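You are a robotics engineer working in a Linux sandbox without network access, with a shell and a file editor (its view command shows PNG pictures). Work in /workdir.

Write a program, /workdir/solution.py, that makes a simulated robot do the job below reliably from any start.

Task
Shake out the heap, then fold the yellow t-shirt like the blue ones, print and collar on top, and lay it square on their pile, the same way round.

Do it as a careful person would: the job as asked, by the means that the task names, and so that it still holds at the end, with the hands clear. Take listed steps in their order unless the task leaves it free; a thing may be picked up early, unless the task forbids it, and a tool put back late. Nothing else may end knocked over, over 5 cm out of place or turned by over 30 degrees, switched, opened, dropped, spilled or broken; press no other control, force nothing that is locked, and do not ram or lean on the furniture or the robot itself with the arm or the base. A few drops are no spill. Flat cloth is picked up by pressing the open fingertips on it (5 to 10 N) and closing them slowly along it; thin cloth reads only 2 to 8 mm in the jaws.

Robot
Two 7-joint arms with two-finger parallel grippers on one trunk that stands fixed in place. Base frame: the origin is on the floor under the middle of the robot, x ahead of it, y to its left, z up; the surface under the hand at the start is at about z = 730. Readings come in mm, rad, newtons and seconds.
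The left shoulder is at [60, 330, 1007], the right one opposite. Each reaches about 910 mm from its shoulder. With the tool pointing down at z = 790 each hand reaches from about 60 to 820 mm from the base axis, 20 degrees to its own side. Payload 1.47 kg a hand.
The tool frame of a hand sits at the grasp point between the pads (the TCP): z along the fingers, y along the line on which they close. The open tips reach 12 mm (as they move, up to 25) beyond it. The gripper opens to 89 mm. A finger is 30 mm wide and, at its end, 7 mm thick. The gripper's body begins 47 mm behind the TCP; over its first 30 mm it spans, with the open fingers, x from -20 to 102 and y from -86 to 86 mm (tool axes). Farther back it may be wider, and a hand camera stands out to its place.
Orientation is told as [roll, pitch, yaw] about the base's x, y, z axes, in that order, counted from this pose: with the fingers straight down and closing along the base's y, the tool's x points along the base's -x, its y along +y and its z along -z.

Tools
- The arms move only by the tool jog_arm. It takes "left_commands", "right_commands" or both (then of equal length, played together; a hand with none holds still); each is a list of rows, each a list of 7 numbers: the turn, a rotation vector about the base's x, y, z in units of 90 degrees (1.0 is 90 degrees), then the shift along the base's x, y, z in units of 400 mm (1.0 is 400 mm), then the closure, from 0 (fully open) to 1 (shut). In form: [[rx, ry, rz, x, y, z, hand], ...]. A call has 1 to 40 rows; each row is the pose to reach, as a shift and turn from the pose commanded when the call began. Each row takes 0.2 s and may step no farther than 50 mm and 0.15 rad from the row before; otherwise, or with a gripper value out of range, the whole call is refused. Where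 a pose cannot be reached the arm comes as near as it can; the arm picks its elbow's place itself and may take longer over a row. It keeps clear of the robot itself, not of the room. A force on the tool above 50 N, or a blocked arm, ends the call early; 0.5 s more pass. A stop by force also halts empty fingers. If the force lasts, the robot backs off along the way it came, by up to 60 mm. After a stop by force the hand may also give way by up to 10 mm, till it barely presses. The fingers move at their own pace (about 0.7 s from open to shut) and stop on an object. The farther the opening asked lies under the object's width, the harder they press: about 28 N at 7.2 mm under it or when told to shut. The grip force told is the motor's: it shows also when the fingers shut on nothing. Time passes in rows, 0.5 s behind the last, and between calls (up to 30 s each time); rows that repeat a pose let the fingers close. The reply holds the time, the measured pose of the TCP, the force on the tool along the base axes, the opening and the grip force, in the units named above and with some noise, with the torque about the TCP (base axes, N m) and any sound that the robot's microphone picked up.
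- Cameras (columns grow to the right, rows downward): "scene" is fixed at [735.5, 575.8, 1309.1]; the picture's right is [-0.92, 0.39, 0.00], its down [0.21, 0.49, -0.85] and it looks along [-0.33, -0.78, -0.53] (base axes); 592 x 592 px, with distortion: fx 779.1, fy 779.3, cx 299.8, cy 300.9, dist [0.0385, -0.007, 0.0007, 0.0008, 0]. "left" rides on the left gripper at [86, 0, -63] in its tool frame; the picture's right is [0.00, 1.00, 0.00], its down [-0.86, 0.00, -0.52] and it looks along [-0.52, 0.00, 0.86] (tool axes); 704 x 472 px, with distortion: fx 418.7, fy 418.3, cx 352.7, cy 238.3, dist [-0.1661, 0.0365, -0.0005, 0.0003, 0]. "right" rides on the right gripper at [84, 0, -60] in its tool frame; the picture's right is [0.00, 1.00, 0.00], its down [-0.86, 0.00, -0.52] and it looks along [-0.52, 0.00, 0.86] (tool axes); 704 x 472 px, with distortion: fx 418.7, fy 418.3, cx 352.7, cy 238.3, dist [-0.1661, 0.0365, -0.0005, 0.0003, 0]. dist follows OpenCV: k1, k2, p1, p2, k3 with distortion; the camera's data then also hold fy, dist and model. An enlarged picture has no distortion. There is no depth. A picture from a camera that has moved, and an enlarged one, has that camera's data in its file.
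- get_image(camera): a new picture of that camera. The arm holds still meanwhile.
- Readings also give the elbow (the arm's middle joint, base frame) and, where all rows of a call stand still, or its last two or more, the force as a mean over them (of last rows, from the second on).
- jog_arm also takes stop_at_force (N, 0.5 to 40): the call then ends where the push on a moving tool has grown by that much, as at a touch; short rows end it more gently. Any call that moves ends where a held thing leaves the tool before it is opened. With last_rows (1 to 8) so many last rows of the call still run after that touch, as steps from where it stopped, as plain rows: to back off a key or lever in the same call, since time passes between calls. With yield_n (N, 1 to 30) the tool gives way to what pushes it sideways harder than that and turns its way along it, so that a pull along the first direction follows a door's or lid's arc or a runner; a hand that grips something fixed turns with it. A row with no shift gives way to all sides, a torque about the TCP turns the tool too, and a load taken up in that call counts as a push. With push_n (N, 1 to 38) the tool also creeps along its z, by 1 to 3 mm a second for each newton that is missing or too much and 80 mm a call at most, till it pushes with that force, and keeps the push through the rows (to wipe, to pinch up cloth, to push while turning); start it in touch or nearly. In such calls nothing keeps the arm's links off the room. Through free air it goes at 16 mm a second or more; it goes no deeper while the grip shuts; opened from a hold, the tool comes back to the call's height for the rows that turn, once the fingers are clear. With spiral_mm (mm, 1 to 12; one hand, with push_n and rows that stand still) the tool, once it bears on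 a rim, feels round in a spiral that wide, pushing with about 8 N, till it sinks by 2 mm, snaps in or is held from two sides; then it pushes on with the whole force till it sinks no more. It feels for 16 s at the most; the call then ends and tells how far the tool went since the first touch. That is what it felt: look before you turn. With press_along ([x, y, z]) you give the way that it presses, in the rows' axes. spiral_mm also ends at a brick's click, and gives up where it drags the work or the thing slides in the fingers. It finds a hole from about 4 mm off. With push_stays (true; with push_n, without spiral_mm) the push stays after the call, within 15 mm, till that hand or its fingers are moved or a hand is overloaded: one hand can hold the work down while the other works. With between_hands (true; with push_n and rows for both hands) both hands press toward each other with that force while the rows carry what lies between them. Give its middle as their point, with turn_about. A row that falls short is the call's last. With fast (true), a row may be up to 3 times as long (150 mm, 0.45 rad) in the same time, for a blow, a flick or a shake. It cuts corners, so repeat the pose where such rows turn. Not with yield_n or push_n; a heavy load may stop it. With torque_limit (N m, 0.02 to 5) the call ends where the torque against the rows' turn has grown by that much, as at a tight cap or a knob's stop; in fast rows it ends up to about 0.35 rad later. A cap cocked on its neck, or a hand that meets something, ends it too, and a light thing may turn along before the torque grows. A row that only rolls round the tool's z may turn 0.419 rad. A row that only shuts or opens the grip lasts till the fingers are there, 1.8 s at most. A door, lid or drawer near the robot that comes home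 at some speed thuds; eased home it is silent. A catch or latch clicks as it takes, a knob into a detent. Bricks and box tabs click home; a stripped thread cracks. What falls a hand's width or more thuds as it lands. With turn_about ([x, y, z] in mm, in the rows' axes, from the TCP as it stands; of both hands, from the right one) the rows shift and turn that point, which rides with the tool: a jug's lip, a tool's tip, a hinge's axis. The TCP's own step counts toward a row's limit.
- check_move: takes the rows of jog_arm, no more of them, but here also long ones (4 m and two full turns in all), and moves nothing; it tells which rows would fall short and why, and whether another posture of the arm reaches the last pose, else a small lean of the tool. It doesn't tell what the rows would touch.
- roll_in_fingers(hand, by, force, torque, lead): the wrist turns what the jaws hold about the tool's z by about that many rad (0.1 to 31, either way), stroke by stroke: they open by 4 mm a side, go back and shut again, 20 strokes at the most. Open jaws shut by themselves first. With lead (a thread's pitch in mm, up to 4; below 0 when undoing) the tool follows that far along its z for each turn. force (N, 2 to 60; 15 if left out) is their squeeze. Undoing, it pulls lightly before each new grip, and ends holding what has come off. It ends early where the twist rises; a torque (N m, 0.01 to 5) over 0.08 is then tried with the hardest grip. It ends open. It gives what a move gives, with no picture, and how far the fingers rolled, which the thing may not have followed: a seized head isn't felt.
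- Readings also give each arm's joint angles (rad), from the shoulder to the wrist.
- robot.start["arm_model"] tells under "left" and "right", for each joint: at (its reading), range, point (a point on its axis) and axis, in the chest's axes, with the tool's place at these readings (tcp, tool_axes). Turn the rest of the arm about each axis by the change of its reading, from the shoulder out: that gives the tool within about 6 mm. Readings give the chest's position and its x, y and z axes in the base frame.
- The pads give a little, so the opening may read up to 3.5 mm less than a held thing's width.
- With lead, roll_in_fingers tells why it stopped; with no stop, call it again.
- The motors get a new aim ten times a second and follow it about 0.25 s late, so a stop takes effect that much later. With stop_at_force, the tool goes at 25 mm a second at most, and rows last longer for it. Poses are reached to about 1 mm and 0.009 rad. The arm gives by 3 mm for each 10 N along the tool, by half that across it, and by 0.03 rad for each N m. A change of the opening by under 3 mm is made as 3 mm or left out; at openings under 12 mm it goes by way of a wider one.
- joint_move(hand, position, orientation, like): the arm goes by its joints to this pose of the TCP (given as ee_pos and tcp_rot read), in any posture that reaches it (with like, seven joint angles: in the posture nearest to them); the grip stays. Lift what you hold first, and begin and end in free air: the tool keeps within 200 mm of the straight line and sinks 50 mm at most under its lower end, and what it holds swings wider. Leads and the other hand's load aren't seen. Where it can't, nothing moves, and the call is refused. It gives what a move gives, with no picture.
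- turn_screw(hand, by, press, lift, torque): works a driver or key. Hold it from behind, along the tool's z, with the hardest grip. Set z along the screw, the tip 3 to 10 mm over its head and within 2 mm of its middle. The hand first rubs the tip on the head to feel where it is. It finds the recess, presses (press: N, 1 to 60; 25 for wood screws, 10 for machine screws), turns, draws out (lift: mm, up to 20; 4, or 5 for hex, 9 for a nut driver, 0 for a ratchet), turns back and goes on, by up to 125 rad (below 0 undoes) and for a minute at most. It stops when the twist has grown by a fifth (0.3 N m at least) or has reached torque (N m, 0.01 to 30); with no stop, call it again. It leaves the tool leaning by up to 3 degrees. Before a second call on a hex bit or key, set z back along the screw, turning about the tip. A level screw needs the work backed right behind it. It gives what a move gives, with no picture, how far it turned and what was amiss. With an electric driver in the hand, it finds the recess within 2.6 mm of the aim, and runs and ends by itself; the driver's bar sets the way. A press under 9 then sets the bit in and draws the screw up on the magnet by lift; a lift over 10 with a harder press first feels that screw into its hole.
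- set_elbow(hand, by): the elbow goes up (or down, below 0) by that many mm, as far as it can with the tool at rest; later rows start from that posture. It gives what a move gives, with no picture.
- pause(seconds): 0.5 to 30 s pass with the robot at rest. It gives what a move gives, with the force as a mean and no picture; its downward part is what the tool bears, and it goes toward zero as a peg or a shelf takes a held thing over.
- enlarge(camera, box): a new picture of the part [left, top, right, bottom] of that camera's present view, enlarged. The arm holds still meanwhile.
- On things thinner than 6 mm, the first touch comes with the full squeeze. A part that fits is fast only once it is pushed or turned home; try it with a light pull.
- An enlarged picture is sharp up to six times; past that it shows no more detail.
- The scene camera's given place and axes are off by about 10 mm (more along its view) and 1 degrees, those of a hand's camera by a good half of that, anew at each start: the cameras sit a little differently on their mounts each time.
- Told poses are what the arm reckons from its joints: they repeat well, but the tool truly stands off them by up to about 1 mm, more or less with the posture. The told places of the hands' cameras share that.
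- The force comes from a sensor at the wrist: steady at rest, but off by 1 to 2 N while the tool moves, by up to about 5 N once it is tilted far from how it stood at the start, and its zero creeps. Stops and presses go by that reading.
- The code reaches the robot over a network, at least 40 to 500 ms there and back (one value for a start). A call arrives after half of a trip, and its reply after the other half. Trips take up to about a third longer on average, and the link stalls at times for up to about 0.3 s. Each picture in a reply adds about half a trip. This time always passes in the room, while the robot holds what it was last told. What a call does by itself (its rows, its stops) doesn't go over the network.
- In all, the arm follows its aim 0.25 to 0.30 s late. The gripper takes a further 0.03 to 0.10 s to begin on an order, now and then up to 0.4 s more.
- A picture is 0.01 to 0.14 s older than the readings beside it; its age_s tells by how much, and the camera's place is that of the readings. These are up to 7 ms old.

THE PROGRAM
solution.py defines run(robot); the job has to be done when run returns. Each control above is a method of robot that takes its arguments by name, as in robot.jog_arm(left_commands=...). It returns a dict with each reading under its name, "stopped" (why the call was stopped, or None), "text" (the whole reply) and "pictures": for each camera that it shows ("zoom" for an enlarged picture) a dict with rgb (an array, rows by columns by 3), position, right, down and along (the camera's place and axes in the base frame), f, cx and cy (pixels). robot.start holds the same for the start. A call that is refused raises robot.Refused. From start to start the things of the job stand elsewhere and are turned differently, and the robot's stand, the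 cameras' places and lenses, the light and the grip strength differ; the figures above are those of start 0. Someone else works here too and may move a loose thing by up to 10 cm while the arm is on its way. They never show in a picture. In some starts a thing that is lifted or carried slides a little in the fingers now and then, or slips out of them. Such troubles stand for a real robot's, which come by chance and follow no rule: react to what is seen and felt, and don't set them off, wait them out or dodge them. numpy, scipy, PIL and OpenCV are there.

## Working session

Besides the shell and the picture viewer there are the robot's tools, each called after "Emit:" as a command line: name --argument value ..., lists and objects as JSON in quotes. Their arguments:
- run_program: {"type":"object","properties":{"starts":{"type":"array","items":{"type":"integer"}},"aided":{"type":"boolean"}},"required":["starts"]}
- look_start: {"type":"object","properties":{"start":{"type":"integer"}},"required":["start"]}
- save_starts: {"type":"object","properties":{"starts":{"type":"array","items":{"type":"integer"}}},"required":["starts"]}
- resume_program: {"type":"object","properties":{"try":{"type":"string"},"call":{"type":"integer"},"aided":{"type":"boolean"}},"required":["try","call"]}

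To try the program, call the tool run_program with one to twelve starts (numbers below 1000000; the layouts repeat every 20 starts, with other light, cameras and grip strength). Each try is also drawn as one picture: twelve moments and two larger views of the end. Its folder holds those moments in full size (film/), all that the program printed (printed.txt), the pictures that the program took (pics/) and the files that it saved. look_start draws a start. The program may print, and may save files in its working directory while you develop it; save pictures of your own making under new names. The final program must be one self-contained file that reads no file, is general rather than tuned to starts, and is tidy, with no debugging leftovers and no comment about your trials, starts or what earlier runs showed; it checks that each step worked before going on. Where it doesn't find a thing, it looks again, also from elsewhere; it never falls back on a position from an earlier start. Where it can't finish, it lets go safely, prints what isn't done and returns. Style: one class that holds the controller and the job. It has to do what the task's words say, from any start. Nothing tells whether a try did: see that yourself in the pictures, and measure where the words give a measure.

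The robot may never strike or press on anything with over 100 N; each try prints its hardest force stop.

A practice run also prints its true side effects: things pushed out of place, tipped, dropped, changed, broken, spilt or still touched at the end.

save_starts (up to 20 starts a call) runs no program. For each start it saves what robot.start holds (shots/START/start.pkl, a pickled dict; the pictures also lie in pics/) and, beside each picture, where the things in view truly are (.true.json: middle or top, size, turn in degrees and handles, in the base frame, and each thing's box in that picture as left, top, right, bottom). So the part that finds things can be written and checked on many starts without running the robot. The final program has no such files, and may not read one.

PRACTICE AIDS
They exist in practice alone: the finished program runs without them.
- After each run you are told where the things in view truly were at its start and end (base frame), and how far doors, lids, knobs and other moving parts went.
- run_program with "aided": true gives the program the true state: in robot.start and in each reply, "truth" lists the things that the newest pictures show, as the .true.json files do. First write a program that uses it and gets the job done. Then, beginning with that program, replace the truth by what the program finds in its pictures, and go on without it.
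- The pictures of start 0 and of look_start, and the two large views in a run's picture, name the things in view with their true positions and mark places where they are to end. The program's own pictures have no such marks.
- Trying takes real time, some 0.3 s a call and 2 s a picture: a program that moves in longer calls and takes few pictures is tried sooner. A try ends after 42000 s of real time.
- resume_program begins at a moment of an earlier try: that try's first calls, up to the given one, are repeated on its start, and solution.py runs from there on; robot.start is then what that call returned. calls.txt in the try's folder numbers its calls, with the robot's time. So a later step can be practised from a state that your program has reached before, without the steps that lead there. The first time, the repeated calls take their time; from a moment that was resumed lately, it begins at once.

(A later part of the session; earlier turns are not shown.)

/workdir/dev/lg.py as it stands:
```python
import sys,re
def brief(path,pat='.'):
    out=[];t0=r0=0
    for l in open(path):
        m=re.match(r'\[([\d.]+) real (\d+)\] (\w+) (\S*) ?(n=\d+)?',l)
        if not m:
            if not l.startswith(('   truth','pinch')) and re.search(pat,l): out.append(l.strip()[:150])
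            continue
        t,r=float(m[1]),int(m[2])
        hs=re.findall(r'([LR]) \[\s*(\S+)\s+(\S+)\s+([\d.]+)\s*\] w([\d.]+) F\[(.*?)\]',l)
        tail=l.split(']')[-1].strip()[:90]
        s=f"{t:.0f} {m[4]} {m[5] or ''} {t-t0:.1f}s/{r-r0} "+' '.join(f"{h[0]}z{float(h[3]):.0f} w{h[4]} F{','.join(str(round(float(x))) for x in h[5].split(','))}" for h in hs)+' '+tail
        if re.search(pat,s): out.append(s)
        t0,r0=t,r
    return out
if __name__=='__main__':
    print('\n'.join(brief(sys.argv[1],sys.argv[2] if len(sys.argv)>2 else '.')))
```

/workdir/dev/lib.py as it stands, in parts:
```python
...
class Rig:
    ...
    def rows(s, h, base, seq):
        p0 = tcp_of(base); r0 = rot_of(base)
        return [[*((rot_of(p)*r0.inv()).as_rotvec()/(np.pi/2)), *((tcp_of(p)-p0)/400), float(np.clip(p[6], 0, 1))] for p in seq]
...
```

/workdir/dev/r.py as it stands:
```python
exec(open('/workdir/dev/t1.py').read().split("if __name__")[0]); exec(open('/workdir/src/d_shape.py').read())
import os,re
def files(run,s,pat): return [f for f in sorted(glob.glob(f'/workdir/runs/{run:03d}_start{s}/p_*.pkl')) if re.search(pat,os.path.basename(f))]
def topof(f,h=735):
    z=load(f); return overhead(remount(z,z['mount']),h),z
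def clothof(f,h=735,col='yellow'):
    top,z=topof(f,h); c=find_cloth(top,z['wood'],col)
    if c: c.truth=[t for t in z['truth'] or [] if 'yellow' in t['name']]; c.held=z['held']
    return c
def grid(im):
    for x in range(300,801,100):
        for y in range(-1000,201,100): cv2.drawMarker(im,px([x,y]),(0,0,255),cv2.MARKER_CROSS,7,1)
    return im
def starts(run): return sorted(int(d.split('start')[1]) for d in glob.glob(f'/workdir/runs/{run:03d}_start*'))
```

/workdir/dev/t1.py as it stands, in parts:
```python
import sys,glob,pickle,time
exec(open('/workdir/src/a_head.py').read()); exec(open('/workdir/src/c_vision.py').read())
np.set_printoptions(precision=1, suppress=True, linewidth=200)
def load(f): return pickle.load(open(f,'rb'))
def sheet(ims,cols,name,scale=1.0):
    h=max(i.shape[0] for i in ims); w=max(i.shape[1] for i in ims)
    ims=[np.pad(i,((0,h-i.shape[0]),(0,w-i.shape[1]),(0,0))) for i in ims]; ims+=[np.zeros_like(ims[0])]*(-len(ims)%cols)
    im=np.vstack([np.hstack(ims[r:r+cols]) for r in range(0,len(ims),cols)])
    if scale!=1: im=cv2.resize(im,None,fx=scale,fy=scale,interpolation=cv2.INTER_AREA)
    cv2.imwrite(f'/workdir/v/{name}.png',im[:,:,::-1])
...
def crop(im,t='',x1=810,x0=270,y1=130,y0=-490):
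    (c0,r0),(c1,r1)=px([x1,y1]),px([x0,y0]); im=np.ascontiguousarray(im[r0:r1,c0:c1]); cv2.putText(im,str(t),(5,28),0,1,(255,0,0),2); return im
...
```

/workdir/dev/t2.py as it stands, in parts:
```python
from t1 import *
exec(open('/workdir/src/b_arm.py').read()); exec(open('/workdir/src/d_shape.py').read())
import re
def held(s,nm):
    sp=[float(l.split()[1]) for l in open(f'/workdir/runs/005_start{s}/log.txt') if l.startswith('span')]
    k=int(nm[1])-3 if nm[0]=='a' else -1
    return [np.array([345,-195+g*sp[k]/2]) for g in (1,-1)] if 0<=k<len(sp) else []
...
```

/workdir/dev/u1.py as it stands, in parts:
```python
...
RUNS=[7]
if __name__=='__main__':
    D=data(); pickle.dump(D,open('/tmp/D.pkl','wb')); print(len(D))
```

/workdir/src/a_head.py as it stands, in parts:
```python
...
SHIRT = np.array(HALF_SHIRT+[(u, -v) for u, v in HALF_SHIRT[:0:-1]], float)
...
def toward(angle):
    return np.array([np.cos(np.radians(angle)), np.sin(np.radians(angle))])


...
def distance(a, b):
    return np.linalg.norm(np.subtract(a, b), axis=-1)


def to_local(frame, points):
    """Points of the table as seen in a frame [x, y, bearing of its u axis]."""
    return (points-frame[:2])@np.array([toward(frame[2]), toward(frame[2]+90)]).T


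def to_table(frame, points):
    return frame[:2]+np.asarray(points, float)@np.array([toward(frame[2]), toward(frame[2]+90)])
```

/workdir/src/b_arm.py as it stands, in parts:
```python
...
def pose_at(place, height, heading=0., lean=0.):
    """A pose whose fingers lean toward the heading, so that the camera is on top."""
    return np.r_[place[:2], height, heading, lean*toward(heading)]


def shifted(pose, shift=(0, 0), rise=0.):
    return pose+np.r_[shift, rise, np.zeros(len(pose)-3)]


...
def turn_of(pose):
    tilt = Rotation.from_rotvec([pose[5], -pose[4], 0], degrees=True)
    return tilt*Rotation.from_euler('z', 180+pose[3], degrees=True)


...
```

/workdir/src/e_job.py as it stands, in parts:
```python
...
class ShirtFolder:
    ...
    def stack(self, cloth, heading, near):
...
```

View /workdir/v/a.png

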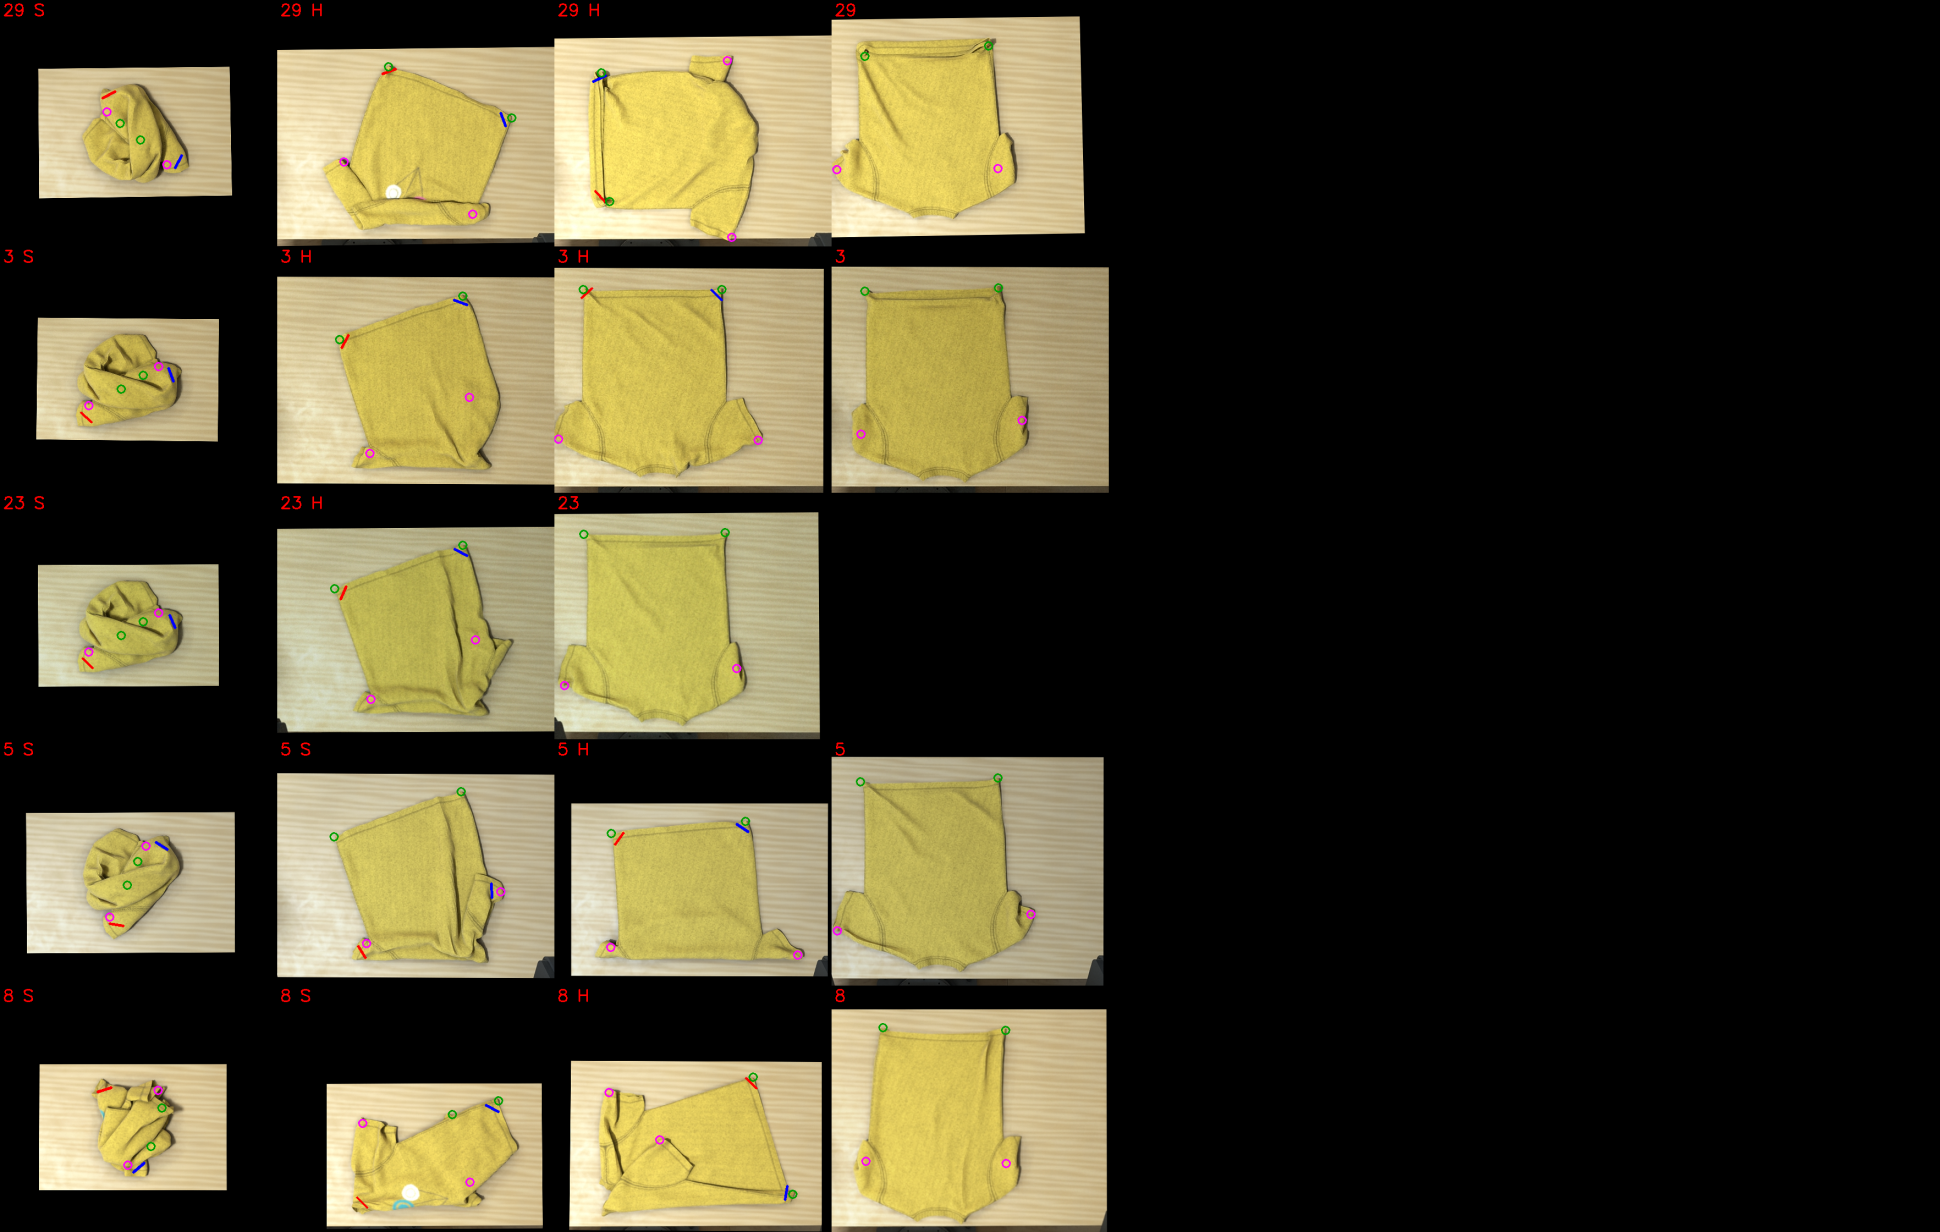

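```bash
cd /workdir; cat > /tmp/a.py <<'E'
exec(open('/workdir/dev/r.py').read())
ims=[]
for s in (3,5,23):
    fs=[f for f in files(13,s,'zoom_') if load(f)['position'][1]>300][:2]
    ims+=[cv2.resize(np.ascontiguousarray(load(f)['rgb']),(600,600)) for f in fs]
    f=[f for f in files(13,s,'zoom_fold_in_half')][-1]
    ims.append(cv2.resize(crop(grid(topof(f,746)[0]),'',530,270,20,-240),(600,600),interpolation=cv2.INTER_CUBIC))
sheet(ims,3,'a',0.9)
E
python3 /tmp/a.py; grep -E "fold_over|pinch" runs/013_start3/log.txt | tail -n 14 | sed -E 's/q\[[^]]*\]//g' | cut -c1-200; grep -A8 "def pinch" dev/e_job_007.py; python3 dev/lg.py runs/007_start9/log.txt pinch | head -8
```

```text
[126.5 real 4038] jog pinch n=10 L [385.5  61.4 800.9] w31.7 F[-0.2, -0.4, 0.1]  R [716.2  42.2 801.5] w32.0 F[0.2, 0.0, -0.2] 
[135.3 real 4485] jog pinch n=7 L [386.2  62.  762.9] w4.5 F[0.8, -0.2, -0.2]  R [717.5  40.6 767.9] w3.8 F[-0.6, -0.1, -0.2] 
[138.1 real 4779] jog fold_over n=6 L [386.9 -67.7 768.8] w4.5 F[0.8, 0.1, 0.7]  R [717.4 -54.4 769.7] w3.8 F[-0.4, 0.2, 0.5] 
[147.3 real 4949] jog pinch n=12 L [ 399.5 -285.9  803.2] w32.0 F[0.3, -0.2, 0.3]  R [ 726.  -235.2  799.2] w31.7 F[-0.5, 0.1, 0.4] 
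[160.0 real 5680] jog pinch n=7 L [ 400.9 -285.6  766.1] w4.5 F[0.8, -0.2, 0.3]  R [ 726.  -235.3  761.7] w2.6 F[-1.1, -0.3, 0.4] 
[162.1 real 5839] jog fold_over n=6 L [ 389.  -150.   771.6] w4.5 F[1.2, -0.5, 0.9]  R [ 722.2 -175.9  768.4] w2.6 F[-0.9, 0.0, 1.3] 
[178.0 real 5937] jog pinch n=7 L [712.5 -47.2 801.6] w38.1 F[0.3, 0.0, 0.4]  R [ 717.  -183.9  799.7] w38.4 F[-0.2, 0.3, 0.1] 
[181.6 real 6024] jog pinch n=7 L [712.7 -47.4 765.8] w3.8 F[0.4, -1.0, 1.3]  R [ 716.8 -183.1  762.9] w5.8 F[0.2, 0.3, 0.6] 
   pic 28 zoom pinch call 76 open 0.45
[185.5 real 6138] jog fold_over n=14 L [341.5 -56.5 783. ] w3.8 F[1.0, -0.6, 1.7]  R [ 358.4 -192.5  778.9] w5.8 F[0.5, 0.5, 0.7] 
   pic 29 zoom fold_over call 78 open 0.21
[222.9 real 6351] jog pinch n=7 L [452.2 -56.  801.4] w40.0 F[0.1, 0.0, -0.1]  R [ 466.3 -174.2  801.3] w40.3 F[-0.4, 0.2, -0.3] 
[230.9 real 6801] jog pinch n=7 L [454.4 -55.4 766.8] w4.8 F[1.3, -1.0, 3.0]  R [ 466.7 -174.   765.8] w6.7 F[0.5, 0.5, 2.8] 
   pic 40 zoom pinch call 100 open 0.21
    def pinch(self, poses, opening=None):
        """Press the open fingertips on the cloth and shut them. True if every hand has cloth."""
        opening = opening or self.PINCH
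        above = {hand: [opened(shifted(pose, rise=140), opening)]+2*[shifted(pose, rise=45)]
                 for hand, pose in poses.items()}
        down = {hand: [shifted(pose, rise=8), pose, pose]+[opened(pose, width) for width in self.closing(opening)]
                for hand, pose in poses.items()}
        return self.move(above, 120) and self.move(down, 20) and all(map(self.holds, poses))

44 pinch n=7 3.8s/55 Lz799 w31.4 F-1,0,-1 Rz798 w31.8 F0,0,0 
46 pinch n=5 2.4s/209 Lz761 w3.7 F-1,0,2 Rz759 w3.7 F-1,1,10 
65 pinch n=8 5.0s/21 Lz800 w25.9 F-1,1,0 Rz799 w25.9 F0,0,0 
72 pinch n=5 7.0s/410 Lz761 w1.9 F-1,0,4 Rz758 w5.9 F1,0,6 
92 pinch n=14 5.9s/69 Lz802 w31.4 F0,-1,0 Rz798 w31.8 F0,0,0 
99 pinch n=5 6.9s/430 Lz763 w5.2 F0,0,6 Rz759 w5.2 F0,-1,6 
113 pinch n=12 5.7s/23 Lz797 w31.4 F0,0,0 Rz800 w31.4 F0,-1,0 
120 pinch n=5 7.0s/433 Lz757 w4.1 F-1,0,4 Rz758 w3.7 F-1,-2,8 
```

View /workdir/v/a.png

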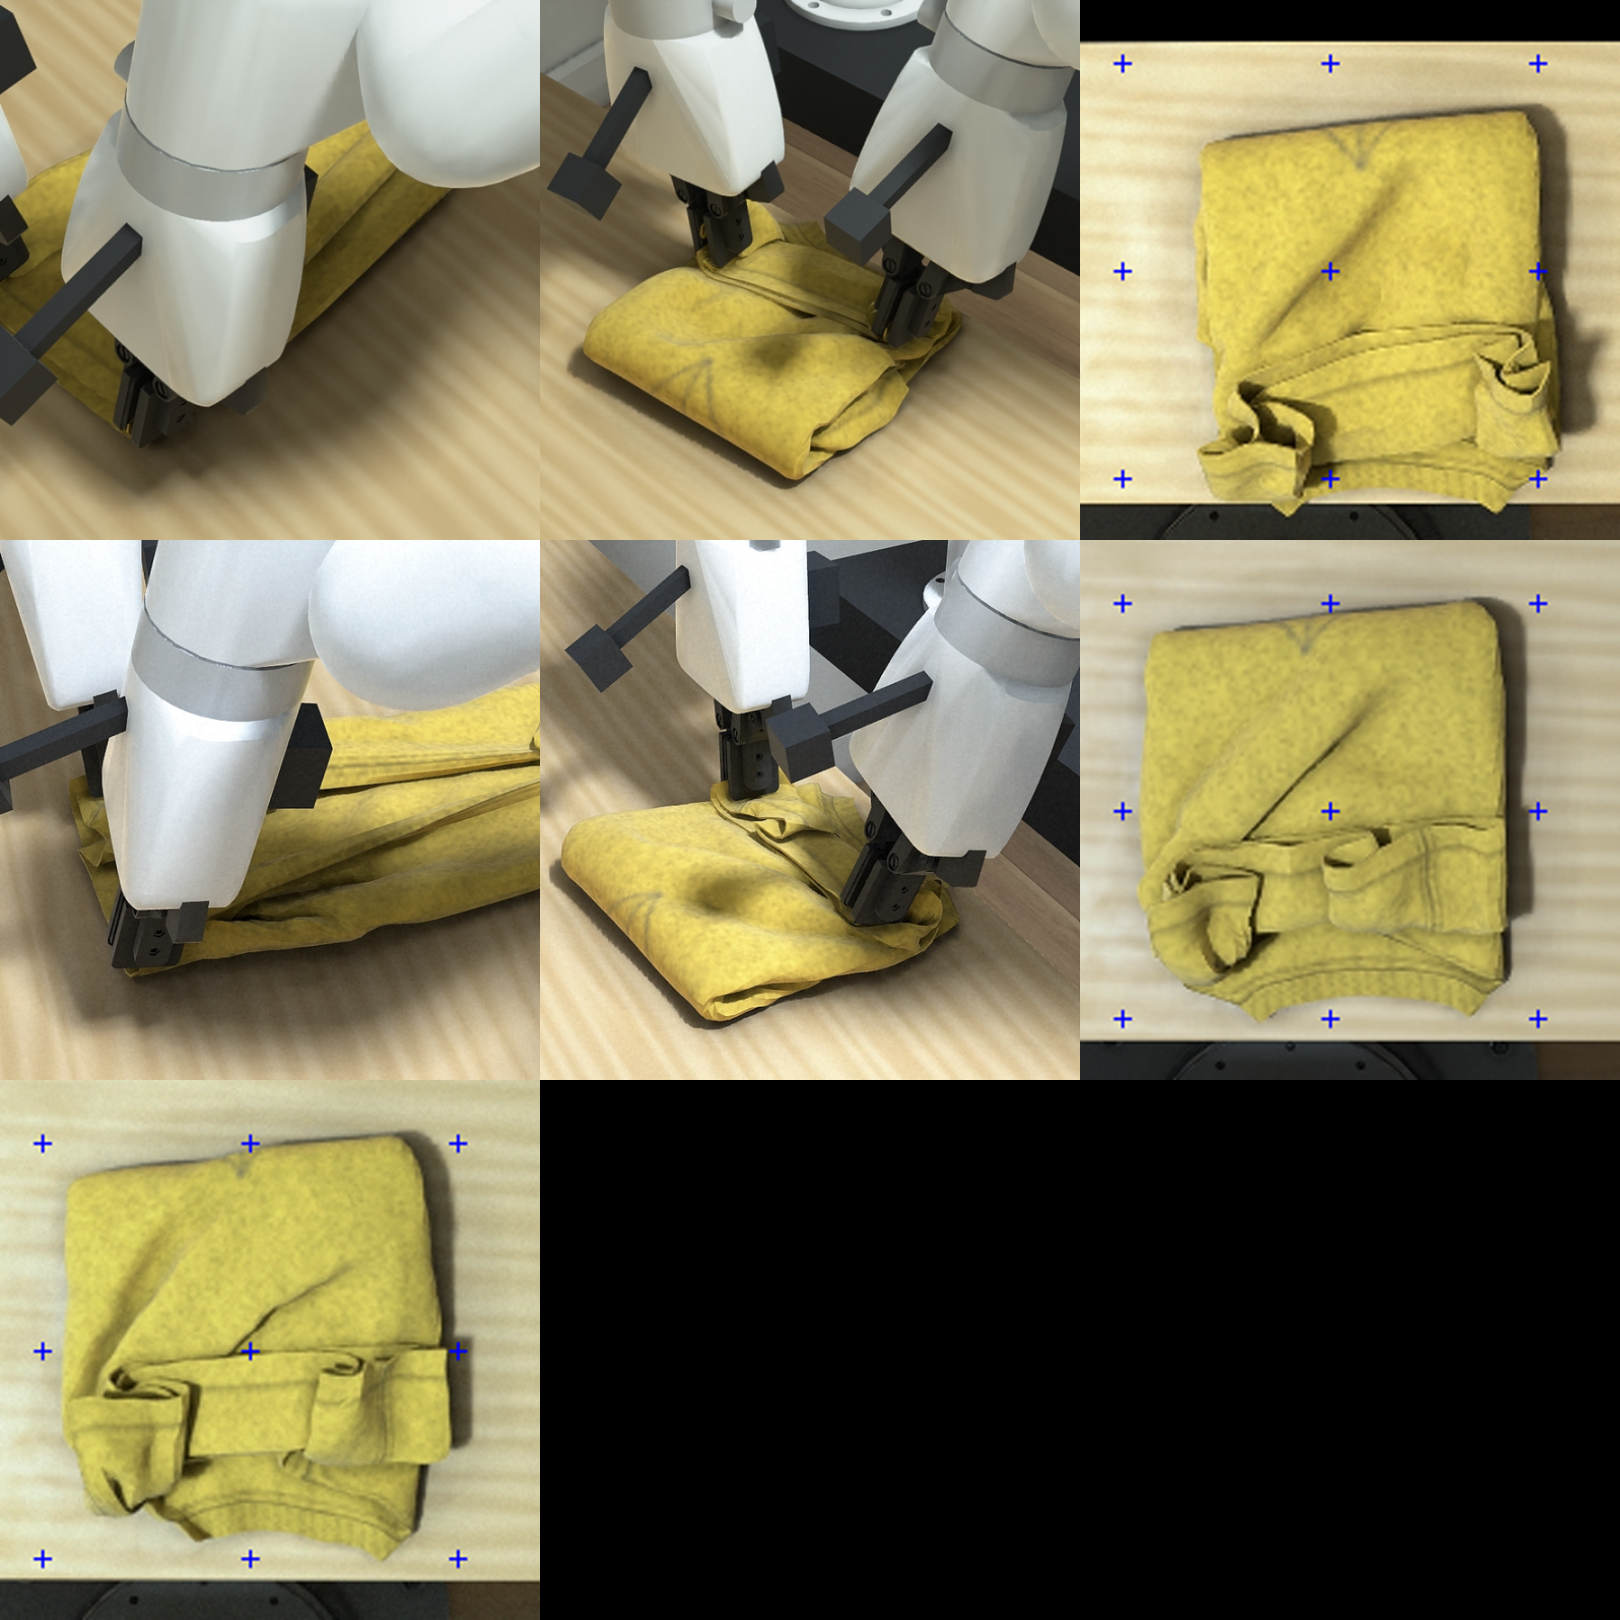

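```bash
cd /workdir; which gcc g++ cc clang tcc rustc go 2>/dev/null; python3 -c "
import importlib
for m in 'numba torch jax mujoco taichi cython matplotlib'.split():
    print(m, bool(importlib.util.find_spec(m)))" 2>&1 | tr '\n' ' '; cat > /tmp/a.py <<'E'
exec(open('/workdir/dev/r.py').read())
for s in (3,5,8,23):
    for f in files(13,s,'zoom_(fold|judge)'):
        z=load(f)
        if z['position'][1]<300: print(s,os.path.basename(f)[11:-4],[(t['name'][:8],t.get('top_z'),t.get('size'),t.get('corners') if 'judge' in f else '') for t in z['truth'] if 'yellow' in t['name'] or ('judge' in f and t['centre'][2]>765)])
E
python3 /tmp/a.py | head -15; python3 - <<'E'
import pickle
for s in (9,29,3):
    d=pickle.load(open(f'/workdir/shots/{s}/start.pkl','rb')); print(s,d['chest position'],d['chest axes'])
E
```

```text
Traceback (most recent call last):   File "<string>", line 4, in <module>     print(m, bool(importlib.util.find_spec(m)))                   ^^^^^^^^^^^^^^ AttributeError: module 'importlib' has no attribute 'util' 3 fold_side [('yellow t', 767.0, None, '')]
3 fold_side [('yellow t', 767.0, None, '')]
3 fold_in_half [('yellow t', 798.0, None, '')]
3 judge [('yellow t', 828.0, None, [[328.0, -315.0, 800.0], [357.0, -466.0, 797.0], [542.0, -453.0, 783.0], [525.0, -269.0, 786.0]]), ('folded b', None, [189.0, 229.0, 21.0], None)]
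3 judge [('yellow t', 828.0, None, [[369.0, -775.0, 797.0], [544.0, -836.0, 783.0], [600.0, -660.0, 785.0], [401.0, -625.0, 800.0]]), ('folded b', None, [189.0, 229.0, 21.0], None)]
5 fold_side [('yellow t', 769.0, None, '')]
5 fold_side [('yellow t', 767.0, None, '')]
5 fold_in_half [('yellow t', 793.0, None, '')]
5 judge [('yellow t', 821.0, None, [[324.0, -289.0, 800.0], [339.0, -449.0, 803.0], [540.0, -399.0, 786.0], [501.0, -228.0, 791.0]]), ('folded b', None, [189.0, 229.0, 21.0], None)]
5 judge [('yellow t', 821.0, None, [[327.0, -837.0, 803.0], [520.0, -912.0, 786.0], [587.0, -750.0, 791.0], [407.0, -697.0, 800.0]]), ('folded b', None, [189.0, 229.0, 21.0], None)]
8 fold_side [('yellow t', 768.0, None, '')]
8 fold_side [('yellow t', 768.0, None, '')]
8 fold_in_half [('yellow t', 779.0, None, '')]
8 judge [('yellow t', 833.0, None, [[345.0, -253.0, 792.0], [338.0, -431.0, 785.0], [546.0, -413.0, 784.0], [524.0, -216.0, 764.0]]), ('folded b', None, [189.0, 229.0, 21.0], None)]
8 judge [('yellow t', 833.0, None, [[386.0, -760.0, 792.0], [471.0, -917.0, 785.0], [641.0, -794.0, 784.0], [520.0, -637.0, 764.0]]), ('folded b', None, [189.0, 229.0, 21.0], None)]
9 [-0.0, -0.2, 1007.0] [[1.0, 0.0004, 0.0], [-0.0004, 1.0, 0.0], [0.0, 0.0, 1.0]]
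29 [0.1, -0.0, 1007.1] [[1.0, 0.0004, 0.0], [-0.0004, 1.0, 0.0], [0.0, 0.0, 1.0]]
3 [-0.0, -0.1, 1006.9] [[1.0, 0.0004, 0.0], [-0.0004, 1.0, 0.0], [0.0, 0.0, 1.0]]
```

```bash
cd /workdir; python3 -c "
import importlib.util
print([m for m in 'numba torch jax cython matplotlib'.split() if importlib.util.find_spec(m)])"; cat > /tmp/a.py <<'E'
exec(open('/workdir/dev/r.py').read())
for s in (3,5,8,23,29,22,1,2):
    for f in files(13,s,'zoom_lay_flat')[-1:]:
        print(s,[(t.get('top_z'),t['own_corners']) for t in load(f)['truth'] if 'yellow' in t['name']])
E
python3 /tmp/a.py; cat > dev/cloth.py <<'E'
"""Rough home-made cloth model (no self-collision) for trying out hand paths."""
import numpy as np, cv2, copy
exec(open('/workdir/src/a_head.py').read()); exec(open('/workdir/src/b_arm.py').read())
G=9810.
class Cloth:
    def __init__(s,frame=(298,-100,0),up=False,h=10.5,ell=9.,mu=.5,air=1.,seed=0,damp=1.):
        I,J=np.meshgrid(np.arange(0,43),np.arange(-24,25),indexing='ij'); uv=np.stack([437-I*h,J*h],-1)
        ok=np.array([cv2.pointPolygonTest(SHIRT.astype(np.float32),tuple(map(float,p)),True)>-4 for p in uv.reshape(-1,2)]).reshape(I.shape)
        idx=np.full((47,53),-1); idx[2:-2,2:-2][ok]=np.arange(ok.sum()); s.uv=uv[ok]; s.n=len(s.uv)
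        at=lambda a,b: idx[2+a:45+a,2+b:51+b][ok]
        def grp(*o): g=np.stack([at(*k) for k in o],1); return g[(g>=0).all(1)]
        E=[grp((0,0),d) for d in ((1,0),(0,1),(1,1),(1,-1))]; s.e=np.concatenate(E); s.L=distance(s.uv[s.e[:,0]],s.uv[s.e[:,1]])
        s.k=np.concatenate([np.full(len(e),k) for e,k in zip(E,(1,1,.03,.03))])*(11000/h)**2
        T=[grp((-a,-b),(0,0),(a,b)) for a,b in ((1,0),(0,1),(1,1),(1,-1))]; s.t=np.concatenate(T)
        s.kb=np.concatenate([np.full(len(t),k) for t,k in zip(T,(.67,.67,.33,.33))])*G*ell**3/h**2
        s.q=grp((0,0),(1,0),(1,1),(0,1)); s.mu,s.air,s.damp=mu,air,damp; s.flip=-1 if up else 1
        r=np.random.default_rng(seed); s.x=np.c_[to_table(np.array(frame,float),s.uv*[1,s.flip]),730+r.random(s.n)*.5]; s.v=np.zeros_like(s.x)
        s.held={}; s.hand={}; s.dt=5e-4; s.frames=[]; s.time=0
    def acc(s,i,f): return np.stack([np.bincount(i,f[:,k],s.n) for k in range(3)],1)
    def slow(s):
        x,t=s.x,s.t; a=x[t[:,1]]-x[t[:,0]]; b=x[t[:,2]]-x[t[:,1]]; la=np.sqrt((a*a).sum(1))[:,None]+1e-6; lb=np.sqrt((b*b).sum(1))[:,None]+1e-6; a/=la; b/=lb
        c=np.clip((a*b).sum(1),-.999,1)[:,None]; th=np.arccos(c); g=s.kb[:,None]*np.where(th>1e-4,th/np.sqrt(1-c*c+1e-12),1)
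        fa=g*(b-c*a)/np.maximum(la,6); fb=g*(a-c*b)/np.maximum(lb,6)
        f=s.acc(t.T.ravel(),np.concatenate([-fa,fa-fb,fb]))
        lap=s.v[t[:,0]]-2*s.v[t[:,1]]+s.v[t[:,2]]; f+=s.damp*4*s.acc(t.T.ravel(),np.concatenate([-lap,2*lap,-lap]))
        q=s.q; n=np.cross(x[q[:,2]]-x[q[:,0]],x[q[:,3]]-x[q[:,1]]); n=s.acc(q.T.ravel(),np.tile(n,(4,1))); n/=np.linalg.norm(n,axis=1)[:,None]+1e-9
        vn=(s.v*n).sum(1)[:,None]; f-=s.air*G/1500**2*vn*np.abs(vn)*n+.6*s.v; f[:,2]-=G; return f
    def step(s,n,targets=None):
        i,j=s.e.T; ij=np.r_[i,j]
        for k in range(n):
            if k%4==0: f0=s.slow()
            d=s.x[j]-s.x[i]; l=np.sqrt((d*d).sum(1))+1e-9; st=l-s.L
            f=d*((s.k*np.where(st<0,.15,1)*st+s.k*1e-4*((s.v[j]-s.v[i])*d).sum(1)/l)/l)[:,None]
            s.v+=s.dt*(f0+s.acc(ij,np.concatenate([f,-f])))
            p=s.x+s.dt*s.v; dz=730-p[:,2]; dx=p[:,0]-287
            for hit,ax,pen in (((dz>0)&(dx>0)&(dz<=dx)&(dz<25)&(p[:,1]<135),2,dz),((dz>0)&(dx>0)&(dz>dx)&(dz<30)&(p[:,1]<135),0,-dx),((p[:,0]<130),0,130-p[:,0])):
                if hit.any():
                    v=s.v[hit]; dv=np.clip(pen[hit]/s.dt,-900,900); o=[a for a in range(3) if a!=ax]; sp=np.sqrt((v[:,o]**2).sum(1))+1e-9
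                    v[:,o]*=np.maximum(1-s.mu*np.abs(dv)/sp,0)[:,None]; v[:,ax]+=dv; s.v[hit]=v
            for ids,goal in (targets or []): s.v[ids]=(goal-s.x[ids])/((n-k)*s.dt)
            s.x+=s.dt*s.v
        s.time+=n*s.dt
    def wait(s,t):
        for _ in range(int(t/.05)): s.step(100,[(ids,s.x[ids].copy()) for ids,_ in s.held.values()])
    def pinch(s,poses,opening=32):
        T=[]
        for hand,p in poses.items():
            loc=to_local(np.r_[p[:2],p[3]],s.x[:,:2]); ids=np.flatnonzero((np.abs(loc[:,0]+7*(np.hypot(*p[4:6])>8))<(15 if np.hypot(*p[4:6])<15 else 10))&(np.abs(loc[:,1])<opening/2+5)&(s.x[:,2]<770))
            y=loc[ids,1]; mid=(y.min()+y.max())/2; goal=np.c_[to_table(np.r_[p[:2],p[3]],np.c_[loc[ids,0],np.sign(y-mid)*1.5]),731+np.abs(y-mid).max()-np.abs(y-mid)]
            s.held[hand]=(ids,turn_of(p).inv().apply(goal-p[:3])); s.hand[hand]=np.array(p[:6]); T.append((ids,goal))
        s.step(500,T); s.wait(.1)
    def go(s,paths,step=45,settle=.5,film=0):
        cnt=len(next(iter(paths.values()))); steps=np.broadcast_to(step,cnt); rows={h:[s.hand[h]] for h in paths}
        for k in range(cnt):
            parts=max([1]+[max(distance(rows[h][-1][:3],paths[h][k][:3])/steps[k],np.radians(distance(rows[h][-1][3:6],paths[h][k][3:6]))/(.0027*max(steps[k],45))) for h in paths])
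            for h in paths: rows[h]+=list(np.linspace(rows[h][-1],paths[h][k][:6],int(np.ceil(parts))+1)[1:])
        n=len(rows[h])-1; tt=np.arange(0,n*.2+settle,.025)
        tr={h:ndimage.gaussian_filter1d(np.stack([np.interp(tt-.15,np.arange(n+1)*.2,c) for c in np.array(rows[h]).T],1),2.8,axis=0,mode='nearest') for h in paths}
        for i in range(len(tt)):
            for h in paths: s.hand[h]=tr[h][i]
            s.step(50,[(ids,s.hand[h][:3]+turn_of(s.hand[h]).apply(loc)) for h,(ids,loc) in s.held.items()])
            if film and i%film==0: s.frames.append(s.x.copy())
    def release(s,t=.8): s.held={}; s.wait(t)
    def near(s,u,v): return distance(s.uv,[u,v]).argmin()
    def draw(s,label='',box=(780,260,170,-380),x=None,k=.75):
        x=s.x if x is None else x; im=np.full((int((box[0]-box[1])*k),int((box[2]-box[3])*k),3),215,np.uint8); q=s.q
        n=np.cross(x[q[:,2]]-x[q[:,0]],x[q[:,3]]-x[q[:,1]]); n/=np.linalg.norm(n,axis=1)[:,None]+1e-9
        P=np.int32(np.c_[box[2]-x[:,1],box[0]-x[:,0]]*k*16); z=x[q,2].mean(1)
        for i in np.argsort(z+.02*np.abs(s.uv[q[:,0],1])+.003*s.uv[q[:,0],0]*getattr(s,'halved',0)):
            back=n[i,2]<0; sh=.45+.55*abs(n[i]@[.3,.5,.81]); c=np.array([225,190,60] if back else [235,140,60])*sh+np.array([0,0,4])*min(z[i]-730,45)
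            cv2.fillConvexPoly(im,P[q[i]],tuple(map(float,c)),cv2.LINE_AA,4)
        cv2.putText(im,label,(3,14),0,.42,(0,0,200),1); return im
def sheet(ims,n):
    ims=ims+[np.zeros_like(ims[0])]*(-len(ims)%n); cv2.imwrite('/workdir/v/a.png',np.vstack([np.hstack(ims[i:i+n]) for i in range(0,len(ims),n)])[...,::-1])
E
cat > dev/c1.py <<'E'
exec(open('/workdir/dev/cloth.py').read())
import time
from multiprocessing import Pool
def report(c,y0=-100):
    x=c.x; w=[x[np.abs(c.uv[:,0]-u)<6,1].max()-y0 for u in (60,130,220,320,430)]; e=[x[c.near(u,158),1]-y0 for u in (220,320,430)]
    return f"c{np.round(w).astype(int)} e{np.round(e).astype(int)} z{x[:,2].max()-730:.0f}"
def old(a):
    ell,mu,damp=a; c=Cloth((298,-125,0),ell=ell,mu=mu,damp=damp); c.wait(.1); fr=np.array([298,-125,0.])
    poses={'left':pose_at(to_table(fr,[115,205]),730,-76),'right':pose_at(to_table(fr,[426,147]),730,44)}
    c.pinch(poses); crease=np.r_[to_table(fr,[130,89.5]),-92]; P={}
    for h,p in poses.items():
        r=-to_local(crease,p[:2])[0]; P[h]=[shifted(p,r*toward(-92),.8*r)]+2*[shifted(p,(2*r-46)*toward(-92),13)]
    c.go(P,40); c.release(); print(a,report(c,-125)); return c.draw(str(a),(780,280,100,-200),k=1)
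if __name__=='__main__':
    t=time.time(); ims=Pool(2).map(old,[(7,.5,1),(10,.5,1),(13,.5,1),(16,.5,1),(13,.3,1),(13,.8,3)]); print(time.time()-t); sheet(ims,6)
E
OMP_NUM_THREADS=1 python3 dev/c1.py
```

```text
[]
3 [(759.0, [[729.0, 55.0, 736.0], [736.0, -249.0, 746.0], [435.0, -302.0, 731.0], [404.0, 64.0, 731.0]])]
5 [(757.0, [[734.0, 65.0, 732.0], [742.0, -247.0, 740.0], [432.0, -323.0, 732.0], [395.0, 117.0, 741.0]])]
8 [(762.0, [[735.0, 14.0, 742.0], [729.0, -265.0, 732.0], [426.0, -266.0, 731.0], [431.0, 52.0, 731.0]])]
23 [(759.0, [[736.0, 64.0, 732.0], [740.0, -257.0, 739.0], [431.0, -284.0, 731.0], [392.0, 107.0, 745.0]])]
29 [(764.0, [[703.0, 55.0, 741.0], [726.0, -226.0, 764.0], [448.0, -247.0, 731.0], [445.0, 119.0, 731.0]])]
22 [(766.0, [[738.0, 59.0, 737.0], [736.0, -264.0, 735.0], [425.0, -292.0, 731.0], [389.0, 128.0, 738.0]])]
1 [(758.0, [[734.0, 66.0, 735.0], [739.0, -248.0, 742.0], [389.0, -327.0, 743.0], [408.0, 106.0, 732.0]])]
2 [(765.0, [[633.0, -47.0, 732.0], [614.0, -362.0, 738.0], [284.0, -425.0, 739.0], [356.0, 22.0, 741.0]])]
(10, 0.5, 1) c[94 95 94 93 88] e[31 30 59] z14
(13, 0.5, 1) c[93 94 94 94 90] e[32 31 29] z11
(13, 0.3, 1) c[94 95 94 94 97] e[31 31 35] z9
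(7, 0.5, 1) c[94 95 94 94 88] e[31 31 59] z10
(16, 0.5, 1) c[84 85 87 92 99] e[27 34 49] z14
(13, 0.8, 3) c[94 95 94 94 88] e[34 35 27] z10
19.311727285385132
```

View /workdir/v/a.png

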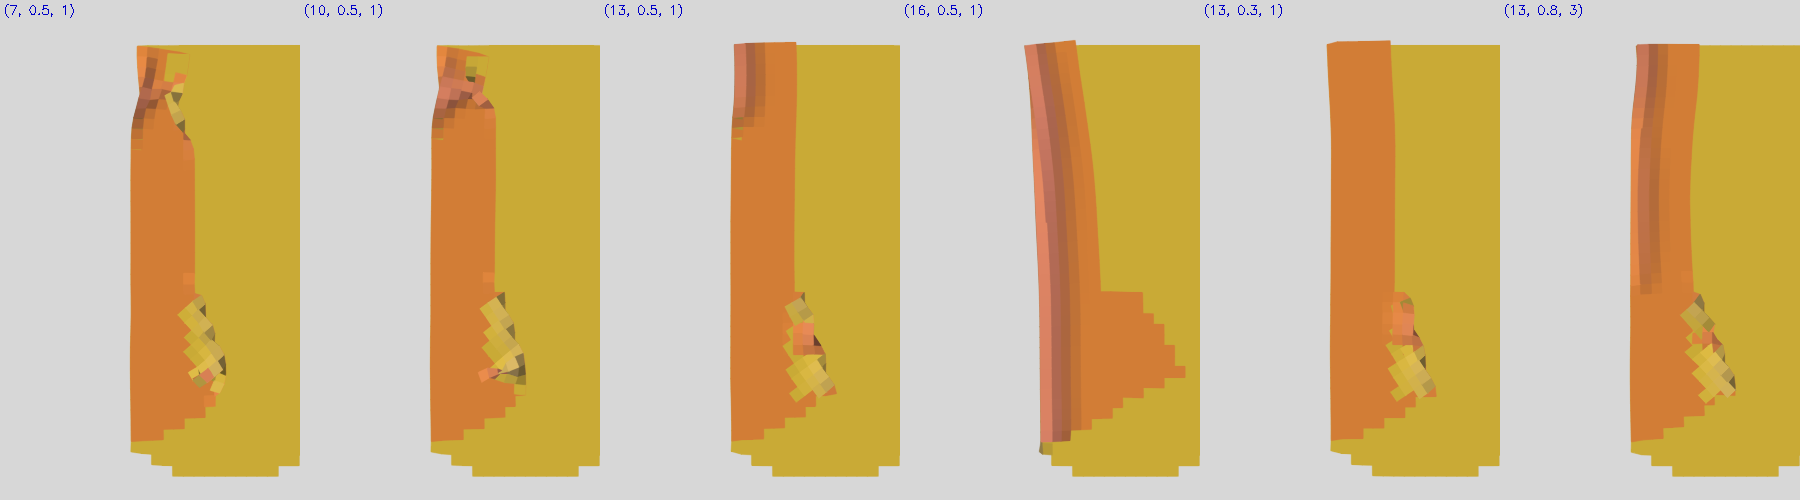

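```bash
cd /workdir; python3 - <<'E'
s=open('dev/cloth.py').read()
s=s.replace("c=np.clip((a*b).sum(1),-.999,1)[:,None]; th=np.arccos(c); g=s.kb[:,None]*np.where(th>1e-4,th/np.sqrt(1-c*c+1e-12),1)","c=np.clip((a*b).sum(1),-.9,1)[:,None]; th=np.arccos(c); g=s.kb[:,None]*np.where(th>1e-4,th/np.sqrt(1-c*c+1e-12),1)*(1+.25*th**2)")
s=s.replace("        vn=(s.v*n).sum(1)[:,None];","""        s.tick=getattr(s,'tick',-1)+1
        if s.tick%4==0:
            P=cKDTree(x).query_pairs(13,output_type='ndarray'); P=P[distance(s.uv[P[:,0]],s.uv[P[:,1]])>24]
            free=np.ones(s.n,bool)
            for ids,_ in s.held.values(): free[ids]=False
            s.P=P[free[P].any(1)]
        if len(s.P) and s.selfc:
            i,j=s.P.T; d=x[j]-x[i]; l=np.linalg.norm(d,axis=1)[:,None]+1e-6; m=n[i]+n[j]*np.sign((n[i]*n[j]).sum(1))[:,None]; m/=np.linalg.norm(m,axis=1)[:,None]+1e-9
            g=(d*m).sum(1)[:,None]; m*=np.sign(g); g=np.abs(g); side=np.sqrt(np.maximum(l*l-g*g,0)); w=np.clip(1-side/11,0,1)
            dv=s.v[j]-s.v[i]; dn=(dv*m).sum(1)[:,None]; N=w*np.where(g<6,np.maximum(2.0e4*(6-g)-50*dn,0),0); dt_=dv-dn*m
            F=N*m-np.minimum(.7*N/(np.linalg.norm(dt_,axis=1)[:,None]+1e-6),120*w)*dt_; f+=s.acc(np.r_[i,j],np.r_[-F,F])
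        vn=(s.v*n).sum(1)[:,None];""")
s=s.replace("import numpy as np, cv2, copy","import numpy as np, cv2, copy\nfrom scipy.spatial import cKDTree").replace("s.held={}; s.hand={};","s.selfc=True; s.held={}; s.hand={};")
s=s.replace("        s.step(500,T); s.wait(.1)","        s.step(500,T); s.wait(.1)")
open('dev/cloth.py','w').write(s)
s=open('dev/c1.py').read().replace("[(7,.5,1),(10,.5,1),(13,.5,1),(16,.5,1),(13,.3,1),(13,.8,3)]","[(7,.5,1),(9,.5,1),(11,.5,1),(13,.5,1),(9,.3,3),(11,.8,4)]")
open('dev/c1.py','w').write(s)
E
OMP_NUM_THREADS=1 python3 dev/c1.py
```

```text
(9, 0.5, 1) c[95 95 94 93 88] e[38 38 64] z16
(13, 0.5, 1) c[ 91  91  93  95 105] e[36 45 83] z24
(9, 0.3, 3) c[95 95 94 93 87] e[38 37 66] z18
(7, 0.5, 1) c[94 95 94 94 88] e[35 37 62] z16
(11, 0.5, 1) c[ 91  93  94  94 102] e[37 43 86] z21
(11, 0.8, 4) c[30 18 25 12 15] e[ 7 12 15] z59
23.738765716552734
```

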